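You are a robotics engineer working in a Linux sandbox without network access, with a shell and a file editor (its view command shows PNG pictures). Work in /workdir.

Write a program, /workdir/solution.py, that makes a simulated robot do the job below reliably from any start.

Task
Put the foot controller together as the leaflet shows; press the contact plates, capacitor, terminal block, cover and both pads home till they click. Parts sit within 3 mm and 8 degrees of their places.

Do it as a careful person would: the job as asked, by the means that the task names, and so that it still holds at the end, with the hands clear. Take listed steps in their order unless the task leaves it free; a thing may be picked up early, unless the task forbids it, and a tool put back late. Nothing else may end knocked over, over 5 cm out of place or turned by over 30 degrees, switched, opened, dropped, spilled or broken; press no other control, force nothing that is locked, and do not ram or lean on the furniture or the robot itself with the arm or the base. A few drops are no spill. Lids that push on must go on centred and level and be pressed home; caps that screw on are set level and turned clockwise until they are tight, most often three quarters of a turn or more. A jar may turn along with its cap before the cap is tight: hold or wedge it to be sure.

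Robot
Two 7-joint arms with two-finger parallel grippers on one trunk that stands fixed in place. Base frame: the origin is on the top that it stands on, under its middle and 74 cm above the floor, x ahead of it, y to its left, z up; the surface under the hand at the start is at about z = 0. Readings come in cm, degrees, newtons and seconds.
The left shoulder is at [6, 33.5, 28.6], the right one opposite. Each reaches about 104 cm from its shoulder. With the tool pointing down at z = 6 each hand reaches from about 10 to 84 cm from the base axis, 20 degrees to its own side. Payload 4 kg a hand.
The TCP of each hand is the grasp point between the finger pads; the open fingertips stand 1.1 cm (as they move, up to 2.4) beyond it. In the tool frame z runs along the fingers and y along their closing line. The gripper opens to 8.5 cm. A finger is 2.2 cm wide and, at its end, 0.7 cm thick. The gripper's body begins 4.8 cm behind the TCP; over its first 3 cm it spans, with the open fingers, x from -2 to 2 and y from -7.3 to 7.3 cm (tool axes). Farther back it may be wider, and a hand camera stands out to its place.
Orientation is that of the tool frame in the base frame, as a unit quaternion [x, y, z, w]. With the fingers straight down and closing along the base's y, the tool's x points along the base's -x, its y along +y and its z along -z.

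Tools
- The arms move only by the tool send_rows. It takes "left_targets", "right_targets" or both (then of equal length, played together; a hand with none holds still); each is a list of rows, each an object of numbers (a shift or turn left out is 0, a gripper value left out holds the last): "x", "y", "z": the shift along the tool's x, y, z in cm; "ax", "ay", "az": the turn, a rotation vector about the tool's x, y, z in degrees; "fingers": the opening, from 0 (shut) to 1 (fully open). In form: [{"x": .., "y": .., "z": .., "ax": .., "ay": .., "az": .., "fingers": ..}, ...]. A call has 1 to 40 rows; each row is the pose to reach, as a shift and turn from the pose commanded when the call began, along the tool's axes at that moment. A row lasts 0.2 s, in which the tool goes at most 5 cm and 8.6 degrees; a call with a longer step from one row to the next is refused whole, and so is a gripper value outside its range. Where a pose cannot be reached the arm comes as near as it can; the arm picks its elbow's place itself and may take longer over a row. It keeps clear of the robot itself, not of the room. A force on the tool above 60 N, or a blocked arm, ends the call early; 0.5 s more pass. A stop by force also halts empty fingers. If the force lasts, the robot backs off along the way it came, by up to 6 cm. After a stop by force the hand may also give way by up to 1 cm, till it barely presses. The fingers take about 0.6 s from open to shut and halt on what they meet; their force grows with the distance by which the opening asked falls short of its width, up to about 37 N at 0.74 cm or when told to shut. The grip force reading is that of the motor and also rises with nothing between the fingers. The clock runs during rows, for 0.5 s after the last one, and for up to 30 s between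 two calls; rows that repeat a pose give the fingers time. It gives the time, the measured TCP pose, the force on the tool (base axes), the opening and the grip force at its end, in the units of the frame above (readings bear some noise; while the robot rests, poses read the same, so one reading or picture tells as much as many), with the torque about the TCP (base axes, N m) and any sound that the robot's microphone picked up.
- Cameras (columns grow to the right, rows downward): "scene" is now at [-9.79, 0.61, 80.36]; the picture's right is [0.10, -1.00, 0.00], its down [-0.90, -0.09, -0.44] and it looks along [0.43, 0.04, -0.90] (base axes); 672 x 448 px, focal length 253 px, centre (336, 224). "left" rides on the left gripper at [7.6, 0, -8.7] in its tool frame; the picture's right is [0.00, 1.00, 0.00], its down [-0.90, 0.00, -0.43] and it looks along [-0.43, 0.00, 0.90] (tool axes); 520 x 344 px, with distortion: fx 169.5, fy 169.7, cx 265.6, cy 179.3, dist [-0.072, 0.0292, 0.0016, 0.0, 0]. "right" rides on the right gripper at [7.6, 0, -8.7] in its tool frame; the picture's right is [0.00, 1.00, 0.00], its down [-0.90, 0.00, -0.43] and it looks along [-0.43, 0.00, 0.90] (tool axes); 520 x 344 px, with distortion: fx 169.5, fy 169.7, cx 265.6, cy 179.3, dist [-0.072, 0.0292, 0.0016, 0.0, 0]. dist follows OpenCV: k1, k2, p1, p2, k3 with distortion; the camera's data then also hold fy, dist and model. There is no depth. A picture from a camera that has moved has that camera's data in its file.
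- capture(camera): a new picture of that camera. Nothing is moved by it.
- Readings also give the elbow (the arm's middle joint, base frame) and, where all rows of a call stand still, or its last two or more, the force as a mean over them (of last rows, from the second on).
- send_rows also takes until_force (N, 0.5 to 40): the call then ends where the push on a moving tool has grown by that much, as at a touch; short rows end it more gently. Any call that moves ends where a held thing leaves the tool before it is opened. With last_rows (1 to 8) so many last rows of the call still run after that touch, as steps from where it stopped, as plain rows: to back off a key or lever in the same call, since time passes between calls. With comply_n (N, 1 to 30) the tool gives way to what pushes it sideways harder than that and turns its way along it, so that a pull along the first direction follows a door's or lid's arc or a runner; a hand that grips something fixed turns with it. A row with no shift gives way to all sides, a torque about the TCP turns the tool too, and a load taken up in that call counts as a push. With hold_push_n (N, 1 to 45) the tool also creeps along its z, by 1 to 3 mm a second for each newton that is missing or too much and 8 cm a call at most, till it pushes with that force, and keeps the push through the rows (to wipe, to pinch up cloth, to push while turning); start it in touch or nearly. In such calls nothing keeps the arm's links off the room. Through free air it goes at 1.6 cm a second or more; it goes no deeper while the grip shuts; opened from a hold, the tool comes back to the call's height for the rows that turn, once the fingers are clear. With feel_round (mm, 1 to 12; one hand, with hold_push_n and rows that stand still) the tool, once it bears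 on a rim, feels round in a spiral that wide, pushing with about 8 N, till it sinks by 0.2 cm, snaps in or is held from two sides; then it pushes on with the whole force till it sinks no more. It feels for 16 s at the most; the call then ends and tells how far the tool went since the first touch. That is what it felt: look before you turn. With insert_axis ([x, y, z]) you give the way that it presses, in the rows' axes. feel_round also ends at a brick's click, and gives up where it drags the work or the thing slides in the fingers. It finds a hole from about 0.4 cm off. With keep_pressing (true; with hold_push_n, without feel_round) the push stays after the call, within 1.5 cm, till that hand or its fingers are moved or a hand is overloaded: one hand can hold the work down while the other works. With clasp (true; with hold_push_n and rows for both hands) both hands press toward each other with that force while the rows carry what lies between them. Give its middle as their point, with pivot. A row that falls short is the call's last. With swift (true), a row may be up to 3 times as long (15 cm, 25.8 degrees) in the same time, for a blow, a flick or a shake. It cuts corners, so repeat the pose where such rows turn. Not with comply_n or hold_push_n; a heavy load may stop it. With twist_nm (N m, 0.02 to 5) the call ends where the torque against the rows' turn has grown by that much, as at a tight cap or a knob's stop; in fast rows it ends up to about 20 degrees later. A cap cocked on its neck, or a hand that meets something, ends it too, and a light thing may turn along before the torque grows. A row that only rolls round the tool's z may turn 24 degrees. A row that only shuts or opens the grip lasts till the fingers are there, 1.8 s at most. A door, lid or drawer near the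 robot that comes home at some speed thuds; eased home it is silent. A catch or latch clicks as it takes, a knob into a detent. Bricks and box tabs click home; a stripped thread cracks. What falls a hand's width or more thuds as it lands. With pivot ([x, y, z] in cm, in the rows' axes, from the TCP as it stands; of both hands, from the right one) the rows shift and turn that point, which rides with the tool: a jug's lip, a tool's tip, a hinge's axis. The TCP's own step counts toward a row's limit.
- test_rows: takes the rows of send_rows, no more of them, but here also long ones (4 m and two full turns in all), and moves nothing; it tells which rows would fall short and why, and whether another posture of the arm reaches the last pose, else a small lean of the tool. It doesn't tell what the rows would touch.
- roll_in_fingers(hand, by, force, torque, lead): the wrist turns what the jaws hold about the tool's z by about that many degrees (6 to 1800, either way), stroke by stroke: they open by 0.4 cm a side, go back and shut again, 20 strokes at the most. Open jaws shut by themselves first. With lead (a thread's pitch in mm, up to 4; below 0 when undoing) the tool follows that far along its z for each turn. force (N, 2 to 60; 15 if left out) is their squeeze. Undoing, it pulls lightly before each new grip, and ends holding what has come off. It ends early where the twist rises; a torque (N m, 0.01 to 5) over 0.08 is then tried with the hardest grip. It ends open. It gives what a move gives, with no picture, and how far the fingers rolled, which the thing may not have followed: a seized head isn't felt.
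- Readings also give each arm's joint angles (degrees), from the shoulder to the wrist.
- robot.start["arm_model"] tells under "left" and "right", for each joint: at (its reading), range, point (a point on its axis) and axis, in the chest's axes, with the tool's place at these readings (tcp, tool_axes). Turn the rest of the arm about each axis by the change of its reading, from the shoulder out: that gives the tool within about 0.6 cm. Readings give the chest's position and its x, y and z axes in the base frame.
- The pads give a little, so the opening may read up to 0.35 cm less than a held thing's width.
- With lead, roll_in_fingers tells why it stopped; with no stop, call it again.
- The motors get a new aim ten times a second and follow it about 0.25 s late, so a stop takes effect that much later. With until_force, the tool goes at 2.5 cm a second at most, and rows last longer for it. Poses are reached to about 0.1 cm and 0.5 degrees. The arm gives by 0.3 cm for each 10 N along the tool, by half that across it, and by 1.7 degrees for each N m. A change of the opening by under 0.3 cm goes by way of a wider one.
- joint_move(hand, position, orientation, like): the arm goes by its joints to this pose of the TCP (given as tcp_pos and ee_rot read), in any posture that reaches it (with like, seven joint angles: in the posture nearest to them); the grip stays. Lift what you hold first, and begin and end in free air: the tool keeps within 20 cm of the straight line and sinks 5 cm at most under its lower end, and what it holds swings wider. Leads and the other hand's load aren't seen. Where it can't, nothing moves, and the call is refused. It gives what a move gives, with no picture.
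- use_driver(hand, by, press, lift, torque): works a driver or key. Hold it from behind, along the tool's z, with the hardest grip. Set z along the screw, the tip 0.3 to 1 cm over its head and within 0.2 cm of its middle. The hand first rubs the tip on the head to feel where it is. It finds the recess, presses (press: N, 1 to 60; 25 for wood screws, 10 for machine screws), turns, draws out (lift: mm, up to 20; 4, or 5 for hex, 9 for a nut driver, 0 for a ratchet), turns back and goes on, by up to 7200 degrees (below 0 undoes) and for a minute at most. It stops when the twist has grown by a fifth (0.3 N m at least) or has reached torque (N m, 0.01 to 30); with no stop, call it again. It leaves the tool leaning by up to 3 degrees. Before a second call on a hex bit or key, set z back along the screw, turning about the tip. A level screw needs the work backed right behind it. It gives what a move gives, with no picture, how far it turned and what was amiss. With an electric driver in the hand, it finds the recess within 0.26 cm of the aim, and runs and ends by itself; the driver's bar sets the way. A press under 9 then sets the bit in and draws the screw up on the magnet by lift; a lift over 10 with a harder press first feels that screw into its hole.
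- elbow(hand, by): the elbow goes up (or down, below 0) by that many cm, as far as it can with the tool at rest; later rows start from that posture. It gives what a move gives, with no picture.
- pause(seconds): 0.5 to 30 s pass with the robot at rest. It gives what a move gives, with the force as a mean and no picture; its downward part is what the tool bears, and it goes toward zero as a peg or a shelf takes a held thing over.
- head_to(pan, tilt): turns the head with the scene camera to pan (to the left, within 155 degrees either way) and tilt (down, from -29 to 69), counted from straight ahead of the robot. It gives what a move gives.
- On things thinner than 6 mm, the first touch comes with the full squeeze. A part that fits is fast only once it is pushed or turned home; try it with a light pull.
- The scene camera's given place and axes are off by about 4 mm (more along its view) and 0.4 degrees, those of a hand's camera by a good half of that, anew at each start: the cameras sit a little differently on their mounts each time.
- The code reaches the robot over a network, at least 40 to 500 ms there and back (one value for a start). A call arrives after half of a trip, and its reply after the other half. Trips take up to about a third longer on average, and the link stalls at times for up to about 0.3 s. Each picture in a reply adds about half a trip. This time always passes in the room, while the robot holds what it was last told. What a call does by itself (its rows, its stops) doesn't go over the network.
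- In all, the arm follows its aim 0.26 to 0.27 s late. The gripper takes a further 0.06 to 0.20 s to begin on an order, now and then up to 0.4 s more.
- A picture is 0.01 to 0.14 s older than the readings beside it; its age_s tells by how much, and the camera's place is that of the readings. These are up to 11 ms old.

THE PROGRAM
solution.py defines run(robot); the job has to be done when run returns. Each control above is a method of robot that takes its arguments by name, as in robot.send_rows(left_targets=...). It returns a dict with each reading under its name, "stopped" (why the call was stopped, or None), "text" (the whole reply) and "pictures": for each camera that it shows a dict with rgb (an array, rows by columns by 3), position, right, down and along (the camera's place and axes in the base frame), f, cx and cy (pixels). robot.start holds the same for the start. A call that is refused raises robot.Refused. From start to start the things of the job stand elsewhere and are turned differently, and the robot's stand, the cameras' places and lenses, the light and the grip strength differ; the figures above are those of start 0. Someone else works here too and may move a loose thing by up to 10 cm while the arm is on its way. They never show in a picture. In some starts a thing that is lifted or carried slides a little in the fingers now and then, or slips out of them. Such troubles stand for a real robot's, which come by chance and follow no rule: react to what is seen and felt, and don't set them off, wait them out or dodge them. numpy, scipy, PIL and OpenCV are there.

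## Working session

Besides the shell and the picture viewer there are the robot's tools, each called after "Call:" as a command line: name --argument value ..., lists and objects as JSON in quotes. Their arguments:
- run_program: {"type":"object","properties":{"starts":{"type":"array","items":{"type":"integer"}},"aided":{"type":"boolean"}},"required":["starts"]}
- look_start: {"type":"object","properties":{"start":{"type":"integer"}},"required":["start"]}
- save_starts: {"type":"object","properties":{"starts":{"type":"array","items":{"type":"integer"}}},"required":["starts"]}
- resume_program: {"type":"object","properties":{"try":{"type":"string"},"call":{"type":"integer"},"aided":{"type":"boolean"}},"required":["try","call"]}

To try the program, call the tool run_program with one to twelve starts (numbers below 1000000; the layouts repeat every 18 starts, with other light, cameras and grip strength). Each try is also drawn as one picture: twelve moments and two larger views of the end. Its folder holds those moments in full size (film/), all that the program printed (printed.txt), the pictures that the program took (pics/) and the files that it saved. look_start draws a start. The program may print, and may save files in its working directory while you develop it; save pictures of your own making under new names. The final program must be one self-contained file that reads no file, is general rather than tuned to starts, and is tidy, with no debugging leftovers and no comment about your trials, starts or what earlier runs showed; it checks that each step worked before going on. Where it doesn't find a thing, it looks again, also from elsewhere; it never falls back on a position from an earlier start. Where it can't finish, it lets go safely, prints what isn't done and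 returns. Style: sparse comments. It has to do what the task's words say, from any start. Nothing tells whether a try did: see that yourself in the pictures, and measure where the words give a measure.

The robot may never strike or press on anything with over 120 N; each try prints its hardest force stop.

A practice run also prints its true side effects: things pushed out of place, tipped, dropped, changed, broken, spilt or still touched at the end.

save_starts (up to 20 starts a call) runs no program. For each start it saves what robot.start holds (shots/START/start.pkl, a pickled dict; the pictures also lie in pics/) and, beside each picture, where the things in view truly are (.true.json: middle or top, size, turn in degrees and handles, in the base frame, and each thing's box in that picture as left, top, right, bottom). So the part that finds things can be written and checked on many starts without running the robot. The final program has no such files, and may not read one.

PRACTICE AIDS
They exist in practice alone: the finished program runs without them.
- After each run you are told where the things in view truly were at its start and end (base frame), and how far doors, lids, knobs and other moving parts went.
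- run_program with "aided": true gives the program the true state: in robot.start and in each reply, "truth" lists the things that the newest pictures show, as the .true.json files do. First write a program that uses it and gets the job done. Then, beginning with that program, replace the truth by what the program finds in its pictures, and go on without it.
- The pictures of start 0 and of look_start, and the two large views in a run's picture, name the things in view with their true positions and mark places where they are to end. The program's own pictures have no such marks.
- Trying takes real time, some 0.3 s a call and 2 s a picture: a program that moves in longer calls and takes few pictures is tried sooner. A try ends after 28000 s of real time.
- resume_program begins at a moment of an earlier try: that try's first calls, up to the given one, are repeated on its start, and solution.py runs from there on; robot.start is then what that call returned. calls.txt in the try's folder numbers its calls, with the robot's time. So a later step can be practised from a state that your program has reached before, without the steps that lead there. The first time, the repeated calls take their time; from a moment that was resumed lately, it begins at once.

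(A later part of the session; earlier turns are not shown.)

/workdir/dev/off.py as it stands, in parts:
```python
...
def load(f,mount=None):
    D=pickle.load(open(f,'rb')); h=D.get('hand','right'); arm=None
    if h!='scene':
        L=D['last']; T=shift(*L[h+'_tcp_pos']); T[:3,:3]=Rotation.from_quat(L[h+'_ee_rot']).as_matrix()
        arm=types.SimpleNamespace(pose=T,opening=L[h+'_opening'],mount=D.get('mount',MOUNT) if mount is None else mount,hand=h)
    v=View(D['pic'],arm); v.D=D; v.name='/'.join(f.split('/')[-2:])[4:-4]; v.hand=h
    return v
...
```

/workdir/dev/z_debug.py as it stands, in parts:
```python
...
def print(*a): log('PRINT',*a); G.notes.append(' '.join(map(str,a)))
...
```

```bash
cd /workdir && cat dev/f_plan.py dev/g_job.py
```

```text
# ---------------------------------------------------------------- planning

# A fitting grip takes the part to its seat; any other only brings it nearer or turns it more upright.
Grip = namedtuple('Grip', 'cost tool pinch opening fitting')
Plan = namedtuple('Plan', 'cost arm grip goal')
FINGER_ROOM = 1.2
HOVER = 3.5
DETOUR = 8.0


def approach(tool, distance):
    """Where the tool starts down from so that the fingers pass on both sides of a part."""
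    way = UP - tool[2, 1] * tool[:3, 1]
    return shift(*distance * way / norm(way)) @ tool


def tool_across(closing, tilt):
    tool = tool_at(0, 0, 0, bearing(closing) - 90, tilt)
    return turn(*swing(tool[:3, 1], closing)) @ tool


def loaded(kind, held, opening):
    points = apply(held, kind.shape.points[::4])
    return np.vstack([hand_spheres(opening), np.c_[points, np.zeros(len(points))]])


def lean_cost(tool):
    lean = angle_between(-UP, tool[:3, 2])
    return 0.5 * (lean / 10) ** 1.5 if lean < 70 else np.inf


def pose_cost(room, arm, tool, spheres, part=None, least=0.08):
    """How awkward it is to come down to a pose; infinite if that can't be done."""
    poses = [approach(tool, distance) for distance in (0, 1.5, HOVER)]
    strain = max(arm.strain(poses[0]), arm.strain(poses[-1]))
    if strain > 1:
        return np.inf
    space = min(clearance(poses, spheres, room.things(part)), clearance(poses, spheres, room.robot) / 3)
    if space < least:
        return np.inf
    return 2 * strain ** 4 + lean_cost(tool) + 3 * max(0.8 - space, 0) + 2 * room.crowding(poses, spheres)


def fitting_grips(part):
    kind, pose = part.kind, part.pose
    pinches = [pinch for pinch in kind.pinches if pinch.fitting]
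    for pinch, tilt in itertools.product(pinches, range(-56, 57, 8)):
        tips = inv(pose) @ tool_across(pose[:3, :3] @ pinch.closing, tilt)
        tips[:3, 3] = *(kind.hold + 1.7 * tips[:3, 2])[:2], kind.tip + 1.1 * abs(tips[2, 0])
        tool, opening = pose @ tips @ shift(z=-tip_reach(pinch.width)), pinch.width + FINGER_ROOM
        if angle_between(-UP, tips[:3, 2]) < 25 and abs(tool[2, 1]) < 0.45 and lowest(tool, hand_spheres(opening)) > 0.05:
            yield Grip(0.3 * any(other.width > pinch.width for other in pinches), tool, pinch, opening, True)


def landings(kind, held):
    """Costs and ways to rest a held part on the bench, the best first."""
    tools = [(rest @ inv(held), rest) for rest in kind.rests]
    return sorted(((lean_cost(tool) + 20 * (1 - rest[2, 2]), rest) for tool, rest in tools
                   if abs(tool[2, 1]) < 0.2 and np.isfinite(lean_cost(tool))), key=first)


def moving_grips(room, part):
    """For each pinch and tilt, the grip that has the best bite on the part and room for the fingers."""
    kind, pose, things = part.kind, part.pose, room.things(part)
    lattice = np.mgrid[-1.5:1.6:0.3, 0:1, -1.4:1.5:0.2].reshape(3, -1).T
    cube = np.mgrid[-1:1.1:0.5, -1:1.1:0.5, -1:1.1:0.5].reshape(3, -1).T
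    for pinch, tilt in itertools.product(kind.pinches, range(-64, 65, 8)):
        tips = shift(*apply(pose, kind.hold)) @ tool_across(pose[:3, :3] @ pinch.closing, tilt)
        held = inv(tips) @ pose
        rests = landings(kind, held) if abs(tips[2, 1]) < 0.75 and np.isfinite(lean_cost(tips)) else []
        if not rests:
            continue
        patch = apply(held, kind.hold + cube * pinch.extent) - lattice[:, None]
        bite = np.minimum(1.1 - np.abs(patch[..., 0]), -patch[..., 2]).max(1)
        offsets, bite = lattice[bite > 0.45] - [0, 0, tip_reach(pinch.width)], bite[bite > 0.45]

        def space(frame, extra, obstacles):
            spheres = hand_spheres(pinch.width + extra)
            centres = apply(frame, offsets[:, None] + spheres[:, :3])
            return np.minimum(gaps(centres, spheres[:, 3], obstacles), centres[..., 2] - spheres[:, 3]).min(1)

        costs = (8 * np.maximum(0.9 - bite, 0) + 0.5 * np.abs(offsets[:, 0])
                 + 10 * np.maximum(0.1 - space(rests[0][1] @ inv(held), 0, []), 0))
        costs[space(tips, 0.3, [(kind.shape, pose)]) < 0.05] = np.inf
        for extra, penalty in ((FINGER_ROOM, 0), (FINGER_ROOM / 2, 2)):
            free = np.minimum(space(tips, extra, things), space(approach(tips, 1.5), extra, things))
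            total = np.where(free > 0.09, costs + 4 * np.maximum(0.3 - free, 0), np.inf)
            if np.isfinite(total.min()):
                tool = tips @ shift(*offsets[total.argmin()])
                yield Grip(DETOUR + penalty + total.min(), tool, pinch, pinch.width + extra, False)


def seats(room, arm, part, held, width):
    """Costs and poses at which the held part can go onto its seat, the best first."""
    spheres = hand_spheres(width + 0.8)
    return ranked((pose_cost(room, arm, shift(z=0.7) @ pose @ inv(held), spheres, part), pose)
                  for pose in part.kind.twins(room.base @ part.place))


def lay_bys(room, arm, part, held, width, spots):
    """Costs and poses at which the held part can be set down on the mat, the best first."""
    spheres = loaded(part.kind, held, width + FINGER_ROOM)
    poses = [flat(*spot[:2], yaw) @ shift(*-part.kind.middle(rest)[:2]) @ rest
             for _, rest in landings(part.kind, held)[:1] for spot in spots for yaw in range(0, 360, 30)]
    return ranked((pose_cost(room, arm, shift(z=0.7) @ pose @ inv(held), spheres, part) + 20 * (1 - pose[2, 2]), pose)
                  for pose in poses)


def plans(room, arms, part, grips):
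    """Ways to take the part and set it down, the easiest first. Each arm comes with a cost for using it."""
    found, spots = [], list(room.free_spots(part))
    for cost, arm, grip in ranked((grip.cost + bias + pose_cost(room, arm, grip.tool, hand_spheres(grip.opening), part),
                                   arm, grip) for grip in grips for arm, bias in arms):
        if len(found) >= 16 and cost > min(found, key=first).cost - 1:
            break
        load = room, arm, part, inv(grip.tool) @ part.pose, grip.pinch.width
        found += [Plan(cost + more, arm, grip, goal) for more, goal in
                  (seats(*load) if grip.fitting else lay_bys(*load, spots))[:1]]
    return ranked(found)


def all_plans(room, arms, part):
    direct = plans(room, arms, part, fitting_grips(part))
    yield from (plan for plan in direct if plan.cost < DETOUR)
    yield from ranked([plan for plan in direct if plan.cost >= DETOUR] + plans(room, arms, part, moving_grips(room, part)))


def lookouts(room, arms, point, aim, heading):
    """Arms and poses from which the point is seen at aim in the tool's frame, the easiest first."""
    found, spheres = [], hand_spheres(WIDE)
    for (arm, bias), yaw, tilt in itertools.product(arms, range(0, 360, 15), range(-45, 46, 15)):
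        pose = tool_at(*point, yaw, tilt) @ shift(*np.negative(aim))
        if lowest(pose, spheres) > 3:
            while room.crowding([pose], spheres):
                pose, bias = shift(z=2) @ pose, bias + 1
            wanted = arm.coordinates(arm.aim)[5] if heading is None else heading
            cost = pose_cost(room, arm, pose, spheres, least=0.6) + bias + abs(arm.coordinates(pose)[5] - wanted) / 40
            found.append((cost, arm, pose))
    return ranked(found)


def squared(kind, pinch, held):
    """The part's pose in the tool's frame once the fingers have centred it and turned its faces to theirs."""
    hold = apply(held, kind.hold)
    squaring = turn(*swing(held[:3, :3] @ pinch.closing, [0, 1, 0]))
    return shift(hold[0], 0, hold[2]) @ squaring @ shift(*-hold) @ held


# ---------------------------------------------------------------- the job

ATTEMPTS = 12
PARKED = (40, 0, 35)
SURVEY_AIM = (4.0, 0, 17.0)
NEAR_SWEEP, WIDE_SWEEP = ((-22, 0, 22), (-11, 11)), ((-30, -10, 10, 30), (-17, 0, 17))
SURE = 0.68
KIT_EXTENT = (36, 26)
NUDGES = [(0, 0), (0, 0), (0.13, 0), (-0.13, 0), (0, 0.13), (0, -0.13), (0.26, 0), (-0.26, 0),
          *[(0.13 * a, 0.13 * b) for a, b in SIGNS]]


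class Job:
    def __init__(self, robot):
        self.link = Link(robot)
        self.arms = [Arm(self.link, hand) for hand in HANDS]
        self.parts = [Part(*step) for step in STEPS]
        self.room = Room(self.arms, self.parts)
        self.arm = None
        self.base_views, self.bench_views = [], []

    # Moving and looking

    def choices(self):
        """The arms, each with the cost of changing over to it."""
        return [(arm, 0.5 * (arm is not self.arm) + 1.0 * (not arm.calibrated)) for arm in self.arms]

    def use(self, arm):
        if arm is not self.arm:
            self.park(self.arms[1 - self.arms.index(arm)])
            self.arm = arm
        if arm.tangled():
            self.park(arm)
            arm.untangle()
        if not arm.calibrated:
            self.calibrate()

    def park(self, arm):
        """Lifts the arm away from the work, but no farther back than the leaflets' ridge."""
        room, spheres = self.room, hand_spheres(arm.opening)
        poses = [flat(*arm.shoulder[:2], angle) @ tool_at(*PARKED, 180) for angle in range(-60, 61, 10)]
        ridge = room.base if room.leaflet is None else room.leaflet
        side = np.sign(apply(inv(ridge), [0, 0, 0])[1])
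        pose = max(poses, key=lambda p: gap(p, room.base)[0] + 10 * min(side * (inv(ridge) @ p)[1, 3] - 3, 0))
        arm.follow(room.route(arm, arm.aim, pose, spheres))

    def look(self, point, aim, heading=None, arms=None):
        for _, arm, pose in lookouts(self.room, arms or self.choices(), point, aim, heading)[:12]:
            self.use(arm)
            poses = self.room.route(arm, arm.aim, pose, hand_spheres(WIDE))
            if arm.can_follow(poses):
                arm.follow(poses, WIDE)
                view = arm.view()
                if self.room.clutter is not None:
                    self.room.carve(view)
                return view
        raise Trouble('no hand can look there')

    def head_view(self):
        return View(self.link.call('capture', camera='scene')['pictures']['scene'])

    def head_views(self):
        yield View(self.link.readings['pictures']['scene'])
        for arm in self.arms:
            start = arm.coordinates(arm.aim)
            drawn_in = flat(*arm.shoulder[:2], bearing(arm.wrist(arm.aim))) @ shift(*PARKED)
            arm.follow(arm.path([start, np.r_[start[:2], PARKED[2], start[3:]], np.r_[drawn_in[:3, 3], start[3:]]]))
        for pan in (0, 45, -45):
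            self.link.call('head_to', pan=pan, tilt=55)
            yield self.head_view()

    def find_base(self):
        for view in self.head_views():
            for score, pose in seek(view, BASE, np.array([35, 0]), 75, count=6)[:1]:
                if score > 0.55:
                    self.room.base, self.room.leaflet = pose, find_leaflet([view], pose)
                    return self.use(min(self.arms, key=lambda arm: abs(norm(pose[:2, 3] - arm.shoulder[:2]) - 48)))
        raise Trouble('the base is nowhere to be seen')

    def calibrate(self):
        """Looks at the base from four sides to tell its pose and how the hand's camera sits on its mount."""
        arm, room = self.arm, self.room
        arm.calibrated = True
        outward, only = bearing(room.base[:3, 3] - arm.shoulder), [(arm, 0)]
        views = [self.look(room.base[:3, 3], SURVEY_AIM, outward + 45, only)]
        if not self.base_views:
            room.base = orient_base(views[0], room.base)
        for roll, x in ((45, -3), (135, 3), (225, -3), (315, 3)):
            views.append(self.look(apply(room.base, [x, 0, 1]), (4, 0, 7), outward + roll, only))
        self.fit_mounts(views)

    def fit_mounts(self, views):
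        self.base_views += views
        base, arms = self.room.base, self.arms
        seated = [(part.kind.shape, part.pose) for part in self.parts if part.seated]

        def mount(values, arm):
            own = values[3 + 6 * arms.index(arm):]
            return arm.mount @ shift(*own[:3]) @ turn(*own[3:6])

        def placed(values, view):
            return view.pose @ inv(view.holder @ mount(values, view.arm)) @ base @ flat(*values[:3])

        spread = [0.5, 0.5, 2] + [0.2, 0.2, 0.2, 0.3, 0.3, 0.3] * 2
        for rough, reaches in ((True, (14, 8, 4)), (False, (2.5, 2, 2, 1.5, 1.5))):
            fitted = align(BASE.shape, self.base_views, placed, spread, reaches, seated, rough)
            base = self.room.base = base @ flat(*fitted[:3])
            for arm in arms:
                arm.mount = mount(fitted, arm)

    def survey(self, columns, rows):
        """Takes pictures of the bench around the base."""
        views = self.bench_views = []
        for i, x in enumerate(columns):
            for y in rows[::(-1) ** i]:
                try:
                    views.append(self.look(apply(self.room.base, [x, y, 0]), SURVEY_AIM,
                                           arms=[(arm, 5 * bias) for arm, bias in self.choices()]))
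                except Trouble as trouble:
                    print(f'Survey: {trouble}.')

    def sightings(self, part, least=0.5):
        """Poses of what may be the part, judged by every survey picture that should show it, the best first."""
        kind, others, found = part.kind, self.room.things(part), []
        rests, views = kind.stands + kind.tumbles * part.astray, self.bench_views
        evidence = [view.evidence(kind, others) for view in views]
        for view in views:
            for _, pose in seek(view, kind, apply(view.holder, SURVEY_AIM), 21, rests, others):
                middle = kind.middle(pose)
                beyond = (np.abs(apply(inv(self.room.base), middle)[:2]) - KIT_EXTENT).max()
                scores = [other.match(kind, pose, layers, 1)[0] for other, layers in zip(views, evidence)
                          if other is view or norm(middle - other.pose[:3, 3]) < 36
                          and other.sees(other.project(apply(pose, kind.shape.corners))).all()]
                if beyond < 8:
                    found.append(((max(scores) + np.mean(scores)) / 2 - 0.02 * max(beyond, 0), pose))
        while found and max(found, key=first)[0] > least:
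            best = max(found, key=first)[1]
            found = [(score, pose) for score, pose in found if gap(pose, best)[0] > 3]
            yield best

    def take_stock(self):
        """Gives each loose part the best place that the pictures offer, the large parts first."""
        loose = sorted((part for part in self.parts if not part.seated), key=lambda part: -part.kind.shape.radius)
        for part in loose:
            part.pose = None
        for part in loose:
            part.pose = next(self.sightings(part), None)

    def prepare(self):
        self.find_base()
        self.survey(*NEAR_SWEEP)
        self.fit_mounts(self.bench_views)
        leaflet = find_leaflet(self.bench_views, self.room.base)
        self.room.leaflet = self.room.leaflet if leaflet is None else leaflet
        self.take_stock()
        self.room.chart(self.base_views + [self.head_view()])

    # Finding a part

    def close_look(self, part):
        """Looks for the part where it is thought to stand, and follows it if it has been moved."""
        kind = part.kind
        for _ in range(3):
            point, arms, heading = kind.middle(part.pose), self.choices(), None
            for plan in plans(self.room, arms, part, fitting_grips(part))[:1]:
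                arms = [(arm, 10 * (arm is not plan.arm)) for arm in self.arms]
                heading = plan.arm.coordinates(plan.grip.tool)[5]
            view = self.look(point, (6.5, 0, max(6, kind.shape.radius + 2)), heading, arms)
            score, pose = max(seek(view, kind, point, 13, kind.stands, self.room.things(part)), key=first, default=(0, None))
            if score < 0.5:
                break
            part.pose = pose
            if norm(kind.middle(pose) - point) < 2:
                return score, pose, [view]
        return 0.0, None, []

    def study(self, part):
        """Looks from three sides for a part that may have fallen or been knocked."""
        kind, point = part.kind, part.kind.middle(part.pose)
        arm = min(self.choices(), key=lambda pair: 12 * pair[1] + abs(norm((point - pair[0].shoulder)[:2]) - 50))[0]
        aim, outward = (1, 0, max(8, kind.shape.radius + 5)), bearing(point - arm.shoulder)
        views = [self.look(point, aim, outward + roll, [(arm, 0)]) for roll in (60, 180, 300)]
        return *make_out(views, kind, part.pose, *self.room.surroundings(part)), views

    def locate(self, part):
        """Finds the part where it was last seen or else by ever wider surveys; gives the pictures that show it."""
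        found, guesses = [(0.0, None, [])], [] if part.pose is None else [part.pose]
        for sweep, enough in ((None, SURE), (NEAR_SWEEP, 0.5), (WIDE_SWEEP, 0.38)):
            if sweep:
                self.survey(*sweep)
                if sweep is WIDE_SWEEP:
                    part.astray = True
                    self.take_stock()
                guesses = itertools.islice(self.sightings(part, 0.4), 4)
            for part.pose in guesses:
                with suppress(Trouble):
                    score, pose, views = self.study(part) if part.astray else self.close_look(part)
                    found.append((score - 0.1 * bool(sweep), pose, views))
                    if score > SURE:
                        break
            score, part.pose, views = max(found, key=first)
            if score > enough:
                return views
        part.pose = None
        raise Trouble('it is nowhere to be seen')

    # Handling a part

    def choose(self, part):
        """The easiest plan that has not failed before and that the arm can follow from end to end."""
        room = self.room
        for plan in all_plans(room, self.choices(), part):
            arm, tool = plan.arm, plan.grip.tool
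            if any(np.less(gap(tool, miss), (1, 12)).all() for miss in part.misses):
                continue
            self.use(arm)
            held, above = inv(tool) @ part.pose, approach(tool, HOVER)
            final, spheres = plan.goal @ inv(held), loaded(part.kind, held, plan.grip.pinch.width)
            if arm.can_follow(room.route(arm, arm.aim, above, hand_spheres(WIDE)) + [tool] * 3
                              + room.route(arm, above, approach(final, HOVER), spheres, part) + [final]):
                return plan
        raise Trouble('no hand can take it')

    def pick(self, part, grip, views):
        arm, kind, others = self.arm, part.kind, self.room.things(part)
        arm.follow(self.room.route(arm, arm.aim, approach(grip.tool, HOVER), hand_spheres(WIDE)), grip.opening)
        latest = arm.view()
        pose = part.pose if part.astray else refine(kind, part.pose, [*views, latest], others=others)
        if support(kind, pose, latest, others) < (0.15 if part.astray else 0.35):
            raise Trouble('it is not where it was')
        tool = (pose @ inv(part.pose) if kind.period else shift(*(pose - part.pose)[:3, 3])) @ grip.tool
        part.pose, part.astray = pose, True
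        part.misses.append(tool)
        if arm.probe(approach(tool, HOVER - 0.5), tool, 6, 0.5) and gap(arm.pose, tool)[0] > 0.35:
            raise Trouble('the fingers met something')
        arm.fingers(0)
        if abs(arm.opening - grip.pinch.width) > 0.35:
            raise Trouble('the fingers missed it')
        part.held, part.width, part.misses = squared(kind, grip.pinch, inv(arm.pose) @ pose), grip.pinch.width, []

    def holds(self, part):
        return part.held is not None and abs(self.arm.opening - part.width) < 0.35

    def carry(self, part, goal, height):
        arm, hover = self.arm, shift(z=height) @ goal @ inv(part.held)
        lift = [shift(z=share * HOVER) @ arm.aim for share in (0.1, 0.4, 1)]
        arm.follow(lift + self.room.route(arm, lift[-1], hover, loaded(part.kind, part.held, part.width), part))
        if not self.holds(part):
            raise Trouble('it slipped out')

    def check_slide(self, part):
        """Sees how far the part has slid down in the fingers."""
        view = self.arm.view()
        pose = self.arm.pose @ part.held
        slid = (pose - refine(part.kind, pose, [view], SLIDING))[2, 3] - 0.05
        if slid > 0.2:
            part.held = inv(self.arm.pose) @ shift(z=-slid) @ pose

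    def insert(self, part, seat):
        """Lowers the part onto its seat, trying a little to each side where it catches."""
        arm, kind, catches = self.arm, part.kind, self.link.catches
        for count, nudge in enumerate(NUDGES):
            tool = seat @ inv(part.held)
            target = shift(*apply(turn(z=arm.coordinates(tool)[5]), [*nudge, 0])) @ tool
            arm.probe(shift(z=part.entry + 0.5) @ target, shift(z=-1.0) @ target, 10 if kind.clicks else 3)
            if self.link.catches > catches:
                return
            if not self.holds(part):
                raise Trouble('it slipped out')
            if (arm.pose - tool)[2, 3] < (0.2 if kind.clicks else part.entry / 2):
                return
            arm.follow([shift(z=part.entry + 0.9) @ target])
            if count == 1:
                self.check_slide(part)
        if part.maybe_inverted:
            part.held = kind.rolled(part.held)
        raise Trouble('it does not go in')

    def set_down(self, part, goal):
        self.carry(part, goal, 1.2)
        tool = goal @ inv(part.held)
        self.arm.probe(shift(z=1) @ tool, shift(z=-1) @ tool, 3)
        self.release(part, goal)

    def release(self, part, pose):
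        arm = self.arm
        part.held, part.pose = None, pose
        arm.fingers(arm.opening + 0.8)
        arm.follow([approach(arm.aim, share * (HOVER + 1)) for share in (0.1, 0.4, 1)])

    def press(self, part):
        """Pushes on the top of a part with the shut fingers."""
        arm, room, spheres = self.arm, self.room, hand_spheres(0)
        top = apply(room.base @ part.place, [*part.kind.hold[:2], part.kind.shape.size[2] + tip_reach(0)])
        hover = min((shift(z=3) @ tool_at(*top, yaw) for yaw in range(0, 360, 15)),
                    key=lambda pose: pose_cost(room, arm, pose, spheres) + gap(pose, arm.aim)[1] / 90)
        arm.follow(room.route(arm, arm.aim, hover, spheres), 0)
        arm.probe(shift(z=-0.5) @ hover, shift(z=-5) @ hover, 16)
        arm.follow([blend(arm.aim, hover, share) for share in (0.3, 1)])

    def clicking(self, part):
        """The parts up to this one that have a catch."""
        return [each for each in self.parts[:self.parts.index(part) + 1] if each.kind.clicks]

    def secure(self, part):
        """Presses on the parts with a catch, the latest first, till all their catches hold."""
        clicking = self.clicking(part)
        for each in reversed(clicking):
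            if self.link.catches < len(clicking):
                self.press(each)
            if each.kind in (COVER, HEEL):
                break
        if self.link.catches < len(clicking):
            if part.maybe_inverted:
                part.pose = part.kind.rolled(part.pose)
            raise Trouble('a catch does not hold')

    def inspect(self, part):
        """Makes sure from two sides that the part sits in its place."""
        kind, seat, others = part.kind, part.pose, self.room.things(part)
        views = [self.look(kind.middle(seat), aim, arms=[(self.arm, 0)]) for aim in ((1, 0, 6), (10, 0, 6))]
        pose = refine(kind, seat, views, ANYHOW, others=others)
        seen = np.mean([support(kind, pose, view, others) for view in views]) > 0.5
        if not seen or kind.offset(pose, seat) > 0.35:
            raise Trouble('it does not sit in its place')

    def fell_home(self, part):
        """Tells whether the part has dropped into its seat or into that of its twin."""
        kind, base = part.kind, self.room.base
        offset, twin, seat = min(((kind.offset(part.pose, base @ each.place), each, base @ each.place)
                                  for each in self.parts if each.kind is kind and not each.seated), key=first)
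        if self.link.catches >= len(self.clicking(part)) if kind.clicks else offset < 0.25 and kind is not BLOCK:
            part.place, twin.place, part.pose = twin.place, part.place, seat
            return True
        return False

    def fit(self, part):
        views = self.locate(part)
        if not self.fell_home(part):
            plan = self.choose(part)
            self.pick(part, plan.grip, views)
            if not plan.grip.fitting:
                return self.set_down(part, plan.goal)
            self.carry(part, plan.goal, part.entry + 0.9)
            self.insert(part, plan.goal)
            self.release(part, plan.goal)
            self.secure(part)
            if not part.kind.clicks:
                self.inspect(part)
        part.seated = True

    def let_go(self, part):
        """Frees the hand: what it still holds is set down on the mat."""
        arm, room = self.arm, self.room
        self.link.call('pause', seconds=1)
        if self.holds(part):
            with suppress(Trouble):
                for _, goal in lay_bys(room, arm, part, part.held, part.width, list(room.free_spots(part)))[:1]:
                    return self.set_down(part, goal)
        if self.holds(part):
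            with suppress(Trouble):
                arm.probe(arm.aim, shift(z=-arm.aim[2, 3]) @ arm.aim, 3)
        if part.held is not None:
            part.pose = part.kind.resting(arm.pose @ part.held)
            part.maybe_inverted = part.kind.clicks and part.kind.flips
        self.release(part, part.pose)

    def assemble(self):
        self.prepare()
        for part in self.parts:
            for _ in range(ATTEMPTS):
                try:
                    self.fit(part)
                except Trouble as trouble:
                    print(f'The {part.kind.name}: {trouble}.')
                    with suppress(Trouble):
                        self.let_go(part)
                if part.seated or part.pose is None:
                    break
            if not part.seated:
                raise Trouble(f'the {part.kind.name} could not be fitted')


def run(robot):
    job = Job(robot)
    try:
        job.assemble()
        print('The foot controller is assembled.')
    except Trouble as trouble:
        print(f'Stopped: {trouble}. Not fitted: {", ".join(part.kind.name for part in job.parts if not part.seated)}.')
    if job.arm:
        with suppress(Trouble):
            job.park(job.arm)
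```

```bash
cd /workdir && cat dev/a_geo.py dev/hooks.py dev/z_debug.py dev/sub.py dev/off.py dev/h_drop.py
```

```text
"""Assembles the foot controller. Lengths are in cm, angles in degrees, poses are 4x4 matrices."""
import itertools
from collections import namedtuple
from contextlib import suppress

import cv2
import numpy as np
from scipy import ndimage
from scipy.spatial.transform import Rotation

HANDS = ('left', 'right')
UP = np.array([0.0, 0.0, 1.0])


class Trouble(Exception):
    """A step did not work out."""


# ---------------------------------------------------------------- poses

def shift(x=0.0, y=0.0, z=0.0):
    pose = np.eye(4)
    pose[:3, 3] = x, y, z
    return pose


def turn(x=0.0, y=0.0, z=0.0):
    pose = np.eye(4)
    pose[:3, :3] = cv2.Rodrigues(np.radians([x, y, z]))[0]
    return pose


def flat(x, y, yaw=0.0, z=0.0):
    return shift(x, y, z) @ turn(z=yaw)


def inv(pose):
    out = np.eye(4)
    out[:3, :3] = pose[:3, :3].T
    out[:3, 3] = -pose[:3, :3].T @ pose[:3, 3]
    return out


def apply(pose, points):
    return np.asarray(points, float) @ pose[:3, :3].T + pose[:3, 3]


def rotvec(pose):
    return Rotation.from_matrix(pose[:3, :3]).as_rotvec(degrees=True)


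def norm(vector):
    return np.linalg.norm(vector, axis=-1)


def first(pair):
    return pair[0]


def ranked(options):
    """The options of finite cost, the cheapest first; each begins with its cost."""
    return sorted((option for option in options if np.isfinite(option[0])), key=first)


def bearing(vector):
    return float(np.degrees(np.arctan2(vector[1], vector[0])))


def wrap(angle, period=360.0):
    return (angle + period / 2) % period - period / 2


def gap(a, b):
    """Distance and angle between two poses."""
    return norm(a[:3, 3] - b[:3, 3]), norm(rotvec(inv(a) @ b))


def blend(a, b, share):
    step = inv(a) @ b
    return a @ shift(*share * step[:3, 3]) @ turn(*share * rotvec(step))


def angle_between(a, b):
    return float(np.degrees(np.arccos(np.clip(np.dot(a, b) / norm(a) / norm(b), -1, 1))))


def swing(a, b):
    """Rotation vector of the shortest turn from direction a to direction b."""
    axis = np.cross(a, b)
    return axis / max(norm(axis), 1e-9) * angle_between(a, b)


DOWN = turn(y=180)
MOUNT = shift(7.6, 0, -8.7) @ turn(z=90) @ turn(x=-25.46)


def tool_at(x, y, z, yaw, tilt=0.0):
    return flat(x, y, yaw, z) @ DOWN @ turn(y=tilt)

trace(Arm,'untangle',lambda s,r:s.reading('joint angles')); trace(Job,'calibrate'); trace(Job,'survey')
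trace(Job,'fit_mounts',lambda s,r,*a:f'{s.room.base[:3,3]} {bearing(s.room.base[:3,0]):.2f} '+' '.join(f'{x.mount[:3,3]} {rotvec(inv(MOUNT)@x.mount)}' for x in s.arms))
trace(Job,'take_stock',lambda s,r,*a:[p.kind.name for p in s.parts if p.pose is None])
trace(Job,'close_look',lambda s,r,p:f'{p.kind.name} {r[0]:.2f} v{G.n} '+vs(p,r[1]))
_mo=make_out
def make_out(*a):
    r=_mo(*a); G.score=r[0]; return r
trace(Job,'study',lambda s,r,p:f'{p.kind.name} {r[0]:.2f} v{G.n} '+vs(p,r[1]))
trace(Job,'choose',lambda s,r,p:f'{r.arm.hand} cost {r.cost:.1f} w {r.grip.pinch.width} o {r.grip.opening:.1f} fit {r.grip.fitting} lean {angle_between(-UP,r.grip.tool[:3,2]):.0f}>{angle_between(-UP,(r.goal@inv(p.pose)@r.grip.tool)[:3,2]):.0f} up {r.goal[2,2]:.0f}')
trace(Job,'pick',lambda s,r,*a:''); trace(Job,'insert'); trace(Job,'release'); trace(Job,'inspect'); trace(Job,'secure'); trace(Job,'press',lambda s,r,p:p.kind.name)
trace(Job,'fell_home',lambda s,r,p:r) if 0 else 0
trace(Job,'let_go',lambda s,r,p:vs(p,p.pose)[:26])
trace(Job,'check_slide',lambda s,r,p,*a:f'v{G.n} '+vs(p,s.arm.pose@p.held))
trace(Job,'carry',lambda s,r,p,*a:f' open {s.arm.opening} F {s.arm.reading("grip_force")}')
trace(Arm,'probe',lambda s,r,start,goal,*a:f'{r} {G.job.room.base[:3,:3].T@(s.pose-goal)[:3,3]}')
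_fh=Job.fell_home
def fell_home(s,p):
    r=_fh(s,p)
    if r: print('FELL HOME',p.kind.name)
    return r
Job.fell_home=fell_home


# ================= dev only
import pickle, time, traceback, functools, sys
np.set_printoptions(precision=2, suppress=True, linewidth=200)
TRUE={'porcelain block':'porcelain block','carbon rod':'carbon rod','contact plate':'contact plate','porcelain plate':'porcelain plate','terminal block':'terminal block','capacitor':'capacitor','spring':'return spring','plunger':'plunger','cover':'controller cover','heel pad':'heel pad','toe pad':'toe pad'}
class G: n=0; job=None; truth=None; part=None; calls=0; stack=[]; log=None; notes=[]
_print=print
def log(*a):
    _print(f'[{G.calls} {G.job.link.readings["clock"] if G.job else 0:.0f}s]',*a,file=G.log); G.log.flush()
def print(*a): log('PRINT',*a); G.notes.append(' '.join(map(str,a)))
def inb(p): return apply(inv(G.job.room.base),p)
def vs(part,pose):
    if pose is None: return 'none'
    m=part.kind.middle(pose); s=f'b{inb(m)} lean {norm(swing([0,0,1],pose[:3,2])):.0f}'
    ts=[t for t in G.truth or [] if t['name']==TRUE[part.kind.name]]
    if ts:
        t=min(ts,key=lambda t:norm(m-t['centre']))
        s+=f' ERR {m-t["centre"]} yaw {wrap(bearing(pose[:3,0])-t["yaw"],part.kind.period) if part.kind.period else 0:.1f} ttilt {t["tilt"]}'
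    return s
_call=Link.call
def call(self,control,**a):
    r=_call(self,control,**a); G.calls+=1
    if r.get('heard'): log('  HEARD',r['heard'],G.stack[-1:])
    if control=='send_rows':
        ex=[k for k in r if k not in self.robot.start and not any(w in k for w in('mean force','joints allow','heard','stopped in row'))]
        if ex: log('  EXTRA',{k:r[k] for k in ex})
        if r['stopped'] and 'as much as was asked' not in r['stopped']: log('  STOP',r['stopped'],G.stack[-1:])
    if control=='test_rows' and 'short' in r['text']: log('  TEST',r['text'][:300].replace('\n',' '))
    if control=='capture':
        G.n+=1; G.truth=r.get('truth'); h=a['camera']; arm=[x for x in G.job.arms if x.hand==h]
        name=f'v{G.n:03d}_{G.part.kind.name.replace(" ","-") if G.part else "x"}_{"-".join(G.stack[-2:])}'
        pickle.dump(dict(hand=h,pic=r['pictures'][h],truth=G.truth,last={k:v for k,v in self.readings.items() if k not in('pictures','truth','text','arm_model')},mount=arm[0].mount if arm else None,
            base=G.job.room.base,leaflet=G.job.room.leaflet,poses=[p.pose for p in G.job.parts],index=G.job.parts.index(G.part) if G.part else None,held=getattr(G.part,'held',None)),open(name+'.pkl','wb'))
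    return r
Link.call=call
def trace(cls,name,after=None):
    if not hasattr(cls,name): return
    f=getattr(cls,name)
    def g(self,*a,**k):
        if a and isinstance(a[0],Part): G.part=a[0]
        G.stack.append(name)
        try: r=f(self,*a,**k)
        except Trouble as t: log(name,'TROUBLE',t); raise
        finally: G.stack.pop()
        if after: log(name,after(self,r,*a))
        return r
    setattr(cls,name,g)
exec(HOOKS)
_init=Job.__init__
def init(self,robot): _init(self,robot); G.job=self
Job.__init__=init
_run=run
def run(robot):
    G.log=open('log.txt','w'); t=time.process_time()
    try: _run(robot)
    except Exception: log(traceback.format_exc()); G.notes.append('CRASH '+traceback.format_exc()[-300:])
    _print('done',sum(p.seated for p in G.job.parts),'cpu',round(time.process_time()-t),'|',' | '.join(G.notes)[-700:])
def sub(f,a,b,n=1):
    f=f'/workdir/dev/{f}.py'; s=open(f).read(); assert a in s,(f,a); open(f,'w').write(s.replace(a,b,n))
# offline helpers: exec(open('dev/off.py').read())
for f in ['a_geo','b_shape','c_parts','d_vision','e_arm','f_plan','g_job','tools']: exec(open(f'/workdir/dev/{f}.py').read())
import types,time,json
KINDS={'porcelain block':BLOCK,'carbon rod':ROD,'contact plate':CONTACT,'porcelain plate':PLATE,'terminal block':TERMINAL,'capacitor':CAPACITOR,'return spring':SPRING,'plunger':PLUNGER,'controller cover':COVER,'heel pad':HEEL,'toe pad':TOE}
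def load(f,mount=None):
    D=pickle.load(open(f,'rb')); h=D.get('hand','right'); arm=None
    if h!='scene':
        L=D['last']; T=shift(*L[h+'_tcp_pos']); T[:3,:3]=Rotation.from_quat(L[h+'_ee_rot']).as_matrix()
        arm=types.SimpleNamespace(pose=T,opening=L[h+'_opening'],mount=D.get('mount',MOUNT) if mount is None else mount,hand=h)
    v=View(D['pic'],arm); v.D=D; v.name='/'.join(f.split('/')[-2:])[4:-4]; v.hand=h
    return v
def ov(v,items,size=300,pad=10):
    return overlay(v,[(k.shape,T) for k,T in items],size,pad)
TN={k.name:n for n,k in KINDS.items()}
def fakejob(n):
    S=pickle.load(open(f'/workdir/shots/{n%18}/start.pkl','rb'))
    return Job(types.SimpleNamespace(start=S))
def survey_job(d):
    n=int(d.split('start')[1]); job=fakejob(n); fs=sorted(glob.glob(d+'/v0*_x_*.pkl')); D=pickle.load(open(fs[-1],'rb'))
    job.room.base,job.room.leaflet=D['base'],D['leaflet']
    mounts={}
    for f in sorted(glob.glob(d+'/v0[0-3]*.pkl')):
        E=pickle.load(open(f,'rb')); mounts[E['hand']]=E['mount']
    vs=[load(f,mounts[pickle.load(open(f,'rb'))['hand']]) for f in fs]
    return job,vs,[v for v in vs if v.name.endswith('x_survey')]
_carry=Job.carry
def carry(s,part,goal,height):
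    n=getattr(part,'drops',0); rng=np.random.default_rng(int(s.link.readings['clock']*10))
    part.drops=n+1
    if n<1 and rng.random()<RATE.get(part.kind.name,0.6):
        arm=s.arm; hover=shift(z=height)@goal@inv(part.held)
        lift=[shift(z=share*HOVER)@arm.aim for share in (0.1,0.4,1)]
        poses=lift+s.room.route(arm,lift[-1],hover,loaded(part.kind,part.held,part.width),part)
        k=int(rng.integers(max(3,len(poses)-9),len(poses)-2))
        arm.follow(poses[:k]); log('DROP',part.kind.name)
        arm.send(poses[k:k+2],part.width+1.5)
        raise Trouble('drop')
    return _carry(s,part,goal,height)
Job.carry=carry
RATE={'spring':.9,'plunger':.9,'heel pad':.8,'toe pad':.8,'porcelain block':.4,'carbon rod':.4,'contact plate':.5}
def assemble(s):
    s.prepare()
    for part in s.parts:
        for _ in range(8):
            try: s.fit(part)
            except Trouble as t:
                if str(t)!='drop': print(part.kind.name[:9],t)
                with suppress(Trouble): s.let_go(part)
            if part.seated or part.pose is None: break
        if not part.seated: print('FAILED',part.kind.name); s.link.catches+=part.kind.clicks
Job.assemble=assemble
```

```bash
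cd /workdir && cat runs/019_start34/log.txt | tail; echo ----; cut -c1-260 runs/019_start24/log.txt | tail -60
```

```text
[1 5s]   EXTRA {'left hand out of reach, approached as far as the arm can': 'row 10 (row 10: joint 6, 7 at its end (1 is at the shoulder); short by 2.4 cm and 7.0 degrees)'}
[2 6s] PRINT Stopped: the left arm was held up. Not fitted: porcelain block, carbon rod, carbon rod, contact plate, contact plate, porcelain plate, terminal block, capacitor, spring, plunger, cover, heel pad, toe pad.
----
[46 66s] fit_mounts [26.4  11.99  0.  ] -89.97 [ 7.6  0.  -8.7] [0. 0. 0.] [ 7.78 -0.2  -8.7 ] [-0.37 -0.19  0.08]
[46 66s] take_stock []
[51 93s] close_look porcelain block 1.00 v13 b[ -6.91 -21.58   1.27] lean 0 ERR [ 0.01 -0.01 -0.03] yaw -0.3 ttilt 0
[52 93s] choose right cost 3.4 w 4.5 o 5.7 fit True lean 16>16 up 1
[56 100s] probe False [ 0.1   0.1  -0.05]
[57 101s] pick 
[58 105s] carry  open 4.47 F 28.1
[59 107s] probe True [0.01 0.06 1.02]
[73 122s] close_look carbon rod 0.92 v17 b[-23.53   5.04   1.4 ] lean 0 ERR [ 0.02  0.02 -0.  ] yaw 0.1 ttilt 9
[74 122s] choose right cost 3.7 w 5.6 o 6.8 fit True lean 8>8 up 1
[78 131s] probe False [-0.05  0.11 -0.05]
[79 133s] pick 
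[81 141s] carry  open 5.6 F 29.0
[82 143s] probe True [-0.04 -0.08  1.47]
[93 158s] close_look TROUBLE send_rows was refused: row 4 steps farther than a row can; nothing moved
[139 232s] fit_mounts [26.41 12.    0.  ] -90.03 [ 7.93 -0.11 -9.25] [ 0.14 -0.34  0.28] [ 7.79 -0.19 -8.7 ] [-0.38 -0.21  0.09]
[143 239s] close_look carbon rod 0.89 v32 b[-23.51   9.97   1.4 ] lean 0 ERR [-0.01  0.01 -0.  ] yaw 0.0 ttilt 9
[144 239s] choose left cost 2.8 w 5.6 o 6.8 fit True lean 8>8 up 1
[148 245s] probe False [-0.1   0.08  0.03]
[149 247s] pick 
[150 251s] carry  open 5.6 F 28.7
[151 253s] probe True [0.06 0.01 1.4 ]
[165 270s] close_look contact plate 1.00 v36 b[-16.47  16.01   1.09] lean 0 ERR [-0.07 -0.04 -0.01] yaw 1.8 ttilt 0
[166 270s] choose left cost 1.8 w 3.8 o 5.0 fit True lean 8>8 up 1
[170 276s] probe False [0.   0.04 0.13]
[171 278s] pick 
[172 283s] carry  open 3.82 F 28.4
[173 286s]   HEARD snap ['probe']
[173 286s] probe True [0.05 0.02 1.01]
[181 307s] close_look contact plate 0.95 v38 b[-8.56 13.23  1.09] lean 0 ERR [-0.05 -0.14 -0.01] yaw 0.3 ttilt 0
[182 307s] choose right cost 0.3 w 3.8 o 5.0 fit True lean 0>0 up 1
[186 313s] probe False [-0.05 -0.17  0.02]
[187 315s] pick 
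[188 318s] carry  open 3.8 F 28.8
[189 321s]   HEARD snap ['probe']
[189 321s] probe True [-0.03 -0.01  0.99]
[192 329s] close_look TROUBLE send_rows was refused: row 5 steps farther than a row can; nothing moved
[221 375s] close_look porcelain plate 1.09 v46 b[-22.42  21.09   0.4 ] lean 0 ERR [ 0.01  0.01 -0.  ] yaw 0.0 ttilt 0
[222 375s] choose left cost 1.3 w 4.4 o 5.6 fit True lean 0>0 up 1
[226 382s] probe False [-0.13 -0.11 -0.02]
[227 385s] pick 
[228 391s] carry  open 4.39 F 28.7
[229 393s] probe True [-0.   -0.01  1.69]
[231 396s] probe True [-0.08  0.    1.  ]
[245 412s] close_look terminal block 0.83 v50 b[16.44 -3.35  0.88] lean 0 ERR [-0.05  0.17 -0.02] yaw -1.0 ttilt 0
[246 412s] choose left cost 0.6 w 2.6 o 3.8 fit True lean 0>0 up 1
[250 418s] probe False [ 0.   -0.04 -0.01]
[251 420s] pick 
[252 425s] carry  open 2.61 F 29.0
[253 427s]   HEARD snap ['probe']
[253 427s] probe True [-0.02 -0.06  0.95]
[256 435s] close_look TROUBLE send_rows was refused: row 1 steps farther than a row can; nothing moved
[283 477s] close_look TROUBLE send_rows was refused: row 10 steps farther than a row can; nothing moved
[304 504s] PRINT Survey: send_rows was refused: row 13 steps farther than a row can; nothing moved.
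[328 532s] take_stock []
[329 553s] study TROUBLE send_rows was refused: row 2 steps farther than a row can; nothing moved
[329 553s] study TROUBLE no hand can look there
[329 553s] PRINT The capacitor: it is nowhere to be seen.
[332 558s] let_go none
[332 558s] PRINT Stopped: the capacitor could not be fitted. Not fitted: capacitor, spring, plunger, cover, heel pad, toe pad.
```

```bash
cd /workdir && python3 -c "
import pickle,numpy as np
for n in range(18):
    S=pickle.load(open(f'shots/{n}/start.pkl','rb'))
    print(n,S['left_tcp_pos'],S['left_joint angles'],S['right_tcp_pos'],S['right_joint angles'],S['chest position'])
print(S['arm_model'])
"
```

```text
0 [43.56, 49.74, 26.88] [4.2, 18.0, 38.1, 95.6, -11.7, 70.4, -143.5] [37.53, 3.13, 31.76] [49.1, 23.5, 0.5, 74.6, -0.2, 81.8, 131.4] [0.0, 0.01, 28.57]
1 [47.71, 51.75, 31.46] [-2.3, 22.0, 33.2, 80.5, -12.0, 81.0, -144.6] [37.62, 0.37, 27.34] [46.0, 22.2, -0.6, 84.9, 0.2, 72.9, 133.5] [-0.0, 0.0, 28.59]
2 [43.89, 39.6, 30.41] [30.7, 14.2, 51.9, 95.7, -11.5, 75.7, -156.7] [37.58, 1.74, 30.08] [48.2, 22.6, 1.0, 79.2, -0.4, 78.2, 132.8] [0.0, 0.01, 28.58]
3 [36.96, 54.63, 33.18] [-12.3, 9.6, 27.6, 92.3, -4.5, 79.2, -139.6] [37.34, 4.51, 28.0] [50.7, 25.8, 1.2, 78.0, -0.6, 76.2, 130.5] [-0.0, -0.0, 28.57]
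4 [46.84, 52.12, 29.41] [0.3, 22.4, 37.8, 84.8, -13.8, 77.5, -141.6] [37.06, 6.54, 32.1] [51.6, 26.8, -0.1, 68.8, 0.0, 84.3, 128.3] [0.0, 0.01, 28.58]
5 [45.06, 60.25, 28.22] [-19.2, 24.8, 24.6, 81.0, -10.3, 76.4, -135.8] [37.12, 5.98, 26.18] [51.7, 27.9, 0.7, 78.1, -0.3, 74.0, 129.0] [-0.01, -0.0, 28.57]
6 [49.03, 52.41, 27.44] [1.2, 26.7, 40.1, 83.3, -17.3, 76.3, -140.0] [37.56, -1.8, 27.86] [42.2, 20.1, -3.2, 87.2, 1.1, 72.8, 134.5] [0.01, -0.01, 28.59]
7 [47.3, 58.77, 30.35] [-12.0, 26.5, 32.9, 76.0, -14.2, 81.5, -135.8] [37.03, 6.74, 32.73] [52.0, 26.9, 0.2, 67.5, -0.1, 85.6, 128.2] [0.01, 0.0, 28.57]
8 [49.37, 58.77, 25.76] [-7.9, 31.8, 39.1, 78.4, -19.9, 76.7, -132.7] [37.57, -1.83, 32.46] [42.3, 18.6, -3.2, 80.8, 1.1, 80.7, 134.6] [-0.02, 0.01, 28.59]
9 [44.16, 42.6, 31.19] [32.8, 18.1, 63.5, 93.4, -16.4, 78.7, -147.1] [37.49, -2.82, 31.23] [40.0, 18.0, -5.0, 83.9, 1.5, 78.2, 134.9] [0.01, -0.0, 28.58]
10 [46.57, 61.16, 29.36] [-17.3, 27.3, 29.0, 75.8, -13.0, 80.2, -134.2] [37.51, 3.15, 31.89] [49.5, 23.5, 1.1, 74.4, -0.5, 82.1, 131.6] [0.0, 0.01, 28.57]
11 [49.49, 56.68, 26.12] [-5.8, 30.1, 37.9, 80.1, -18.5, 76.1, -135.6] [37.57, 1.46, 27.71] [47.4, 23.1, 0.2, 82.8, -0.1, 74.1, 132.8] [0.01, 0.02, 28.58]
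12 [39.16, 48.98, 30.36] [10.9, 10.3, 44.2, 98.4, -7.5, 74.3, -145.1] [37.62, -0.71, 33.4] [44.9, 19.4, -0.7, 77.7, 0.2, 82.8, 134.4] [-0.0, 0.01, 28.59]
13 [38.97, 45.66, 33.13] [36.6, 10.0, 68.7, 97.0, -9.4, 79.5, -146.4] [37.24, 5.49, 31.88] [52.3, 25.7, 2.7, 70.9, -1.3, 83.3, 130.2] [-0.01, 0.01, 28.58]
14 [50.85, 45.24, 30.21] [16.9, 27.0, 51.6, 81.2, -21.0, 81.8, -145.4] [37.6, -1.02, 25.9] [43.8, 21.6, -1.8, 88.7, 0.6, 69.7, 134.3] [-0.01, 0.01, 28.6]
15 [51.94, 36.76, 32.07] [33.9, 29.9, 65.4, 79.5, -27.0, 87.3, -150.4] [45.76, -4.7, 25.27] [23.2, 28.3, -19.2, 81.1, 9.4, 72.1, 136.8] [-0.01, -0.0, 28.57]
16 [45.21, 43.42, 32.6] [7.3, 13.9, 29.1, 88.3, -6.8, 79.5, -157.7] [37.56, -2.29, 26.14] [41.7, 20.3, -3.2, 90.1, 1.2, 69.6, 134.8] [-0.01, -0.0, 28.6]
17 [35.85, 51.48, 33.53] [-2.7, 5.6, 32.8, 96.2, -3.1, 79.0, -144.1] [37.57, 2.31, 32.34] [47.9, 22.6, -0.3, 74.9, 0.1, 82.4, 131.8] [-0.0, 0.0, 28.59]
{'left': {'at': [-2.7, 5.63, 32.79, 96.15, -3.09, 79.03, -144.06], 'range': [[-175.0, 175.0], [-126.0, 126.0], [-175.0, 175.0], [2.0, 145.0], [-175.0, 175.0], [-117.0, 117.0], [-175.0, 175.0]], 'point': [[6.0, 33.0, -12.83], [5.97, 33.54, 0.0], [8.01, 34.27, 20.94], [10.43, 33.85, 41.84], [27.37, 45.35, 37.88], [35.81, 51.44, 35.88], [35.84, 51.44, 19.13]], 'axis': [[0.0, 0.0, -1.0], [-0.0471, 0.9989, 0.0], [0.0979, 0.0046, 0.9952], [-0.5779, 0.8144, 0.0531], [0.795, 0.5765, -0.1886], [-0.587, 0.8096, 0.0002], [0.0012, 0.0012, -1.0]], 'slides': [False, False, False, False, False, False, False], 'tcp': [35.85, 51.46, 4.93], 'tool_axes': [[-1.0, 0.0, -0.0012], [0.0, 1.0, 0.0012], [0.0012, 0.0012, -1.0]]}, 'right': {'at': [47.88, 22.63, -0.28, 74.92, 0.1, 82.43, 131.85], 'range': [[-175.0, 175.0], [-126.0, 126.0], [-175.0, 175.0], [2.0, 145.0], [-175.0, 175.0], [-117.0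, 117.0], [-175.0, 175.0]], 'point': [[6.0, -33.0, -12.83], [6.4, -33.36, 0.0], [12.3, -27.78, 19.42], [17.25, -21.36, 38.84], [30.57, -5.54, 36.11], [37.56, 2.3, 34.72], [37.55, 2.31, 17.97]], 'axis': [[0.0, 0.0, 1.0], [-0.7417, 0.6707, 0.0], [-0.2581, -0.2854, -0.923], [-0.7447, 0.6674, 0.0019], [-0.6614, -0.7384, 0.1313], [-0.7449, 0.6672, 0.0001], [-0.0002, -0.0005, 1.0]], 'slides': [False, False, False, False, False, False, False], 'tcp': [37.55, 2.32, 3.77], 'tool_axes': [[-1.0, 0.0001, -0.0002], [0.0, 1.0, 0.0005], [0.0002, 0.0005, -1.0]]}}
```

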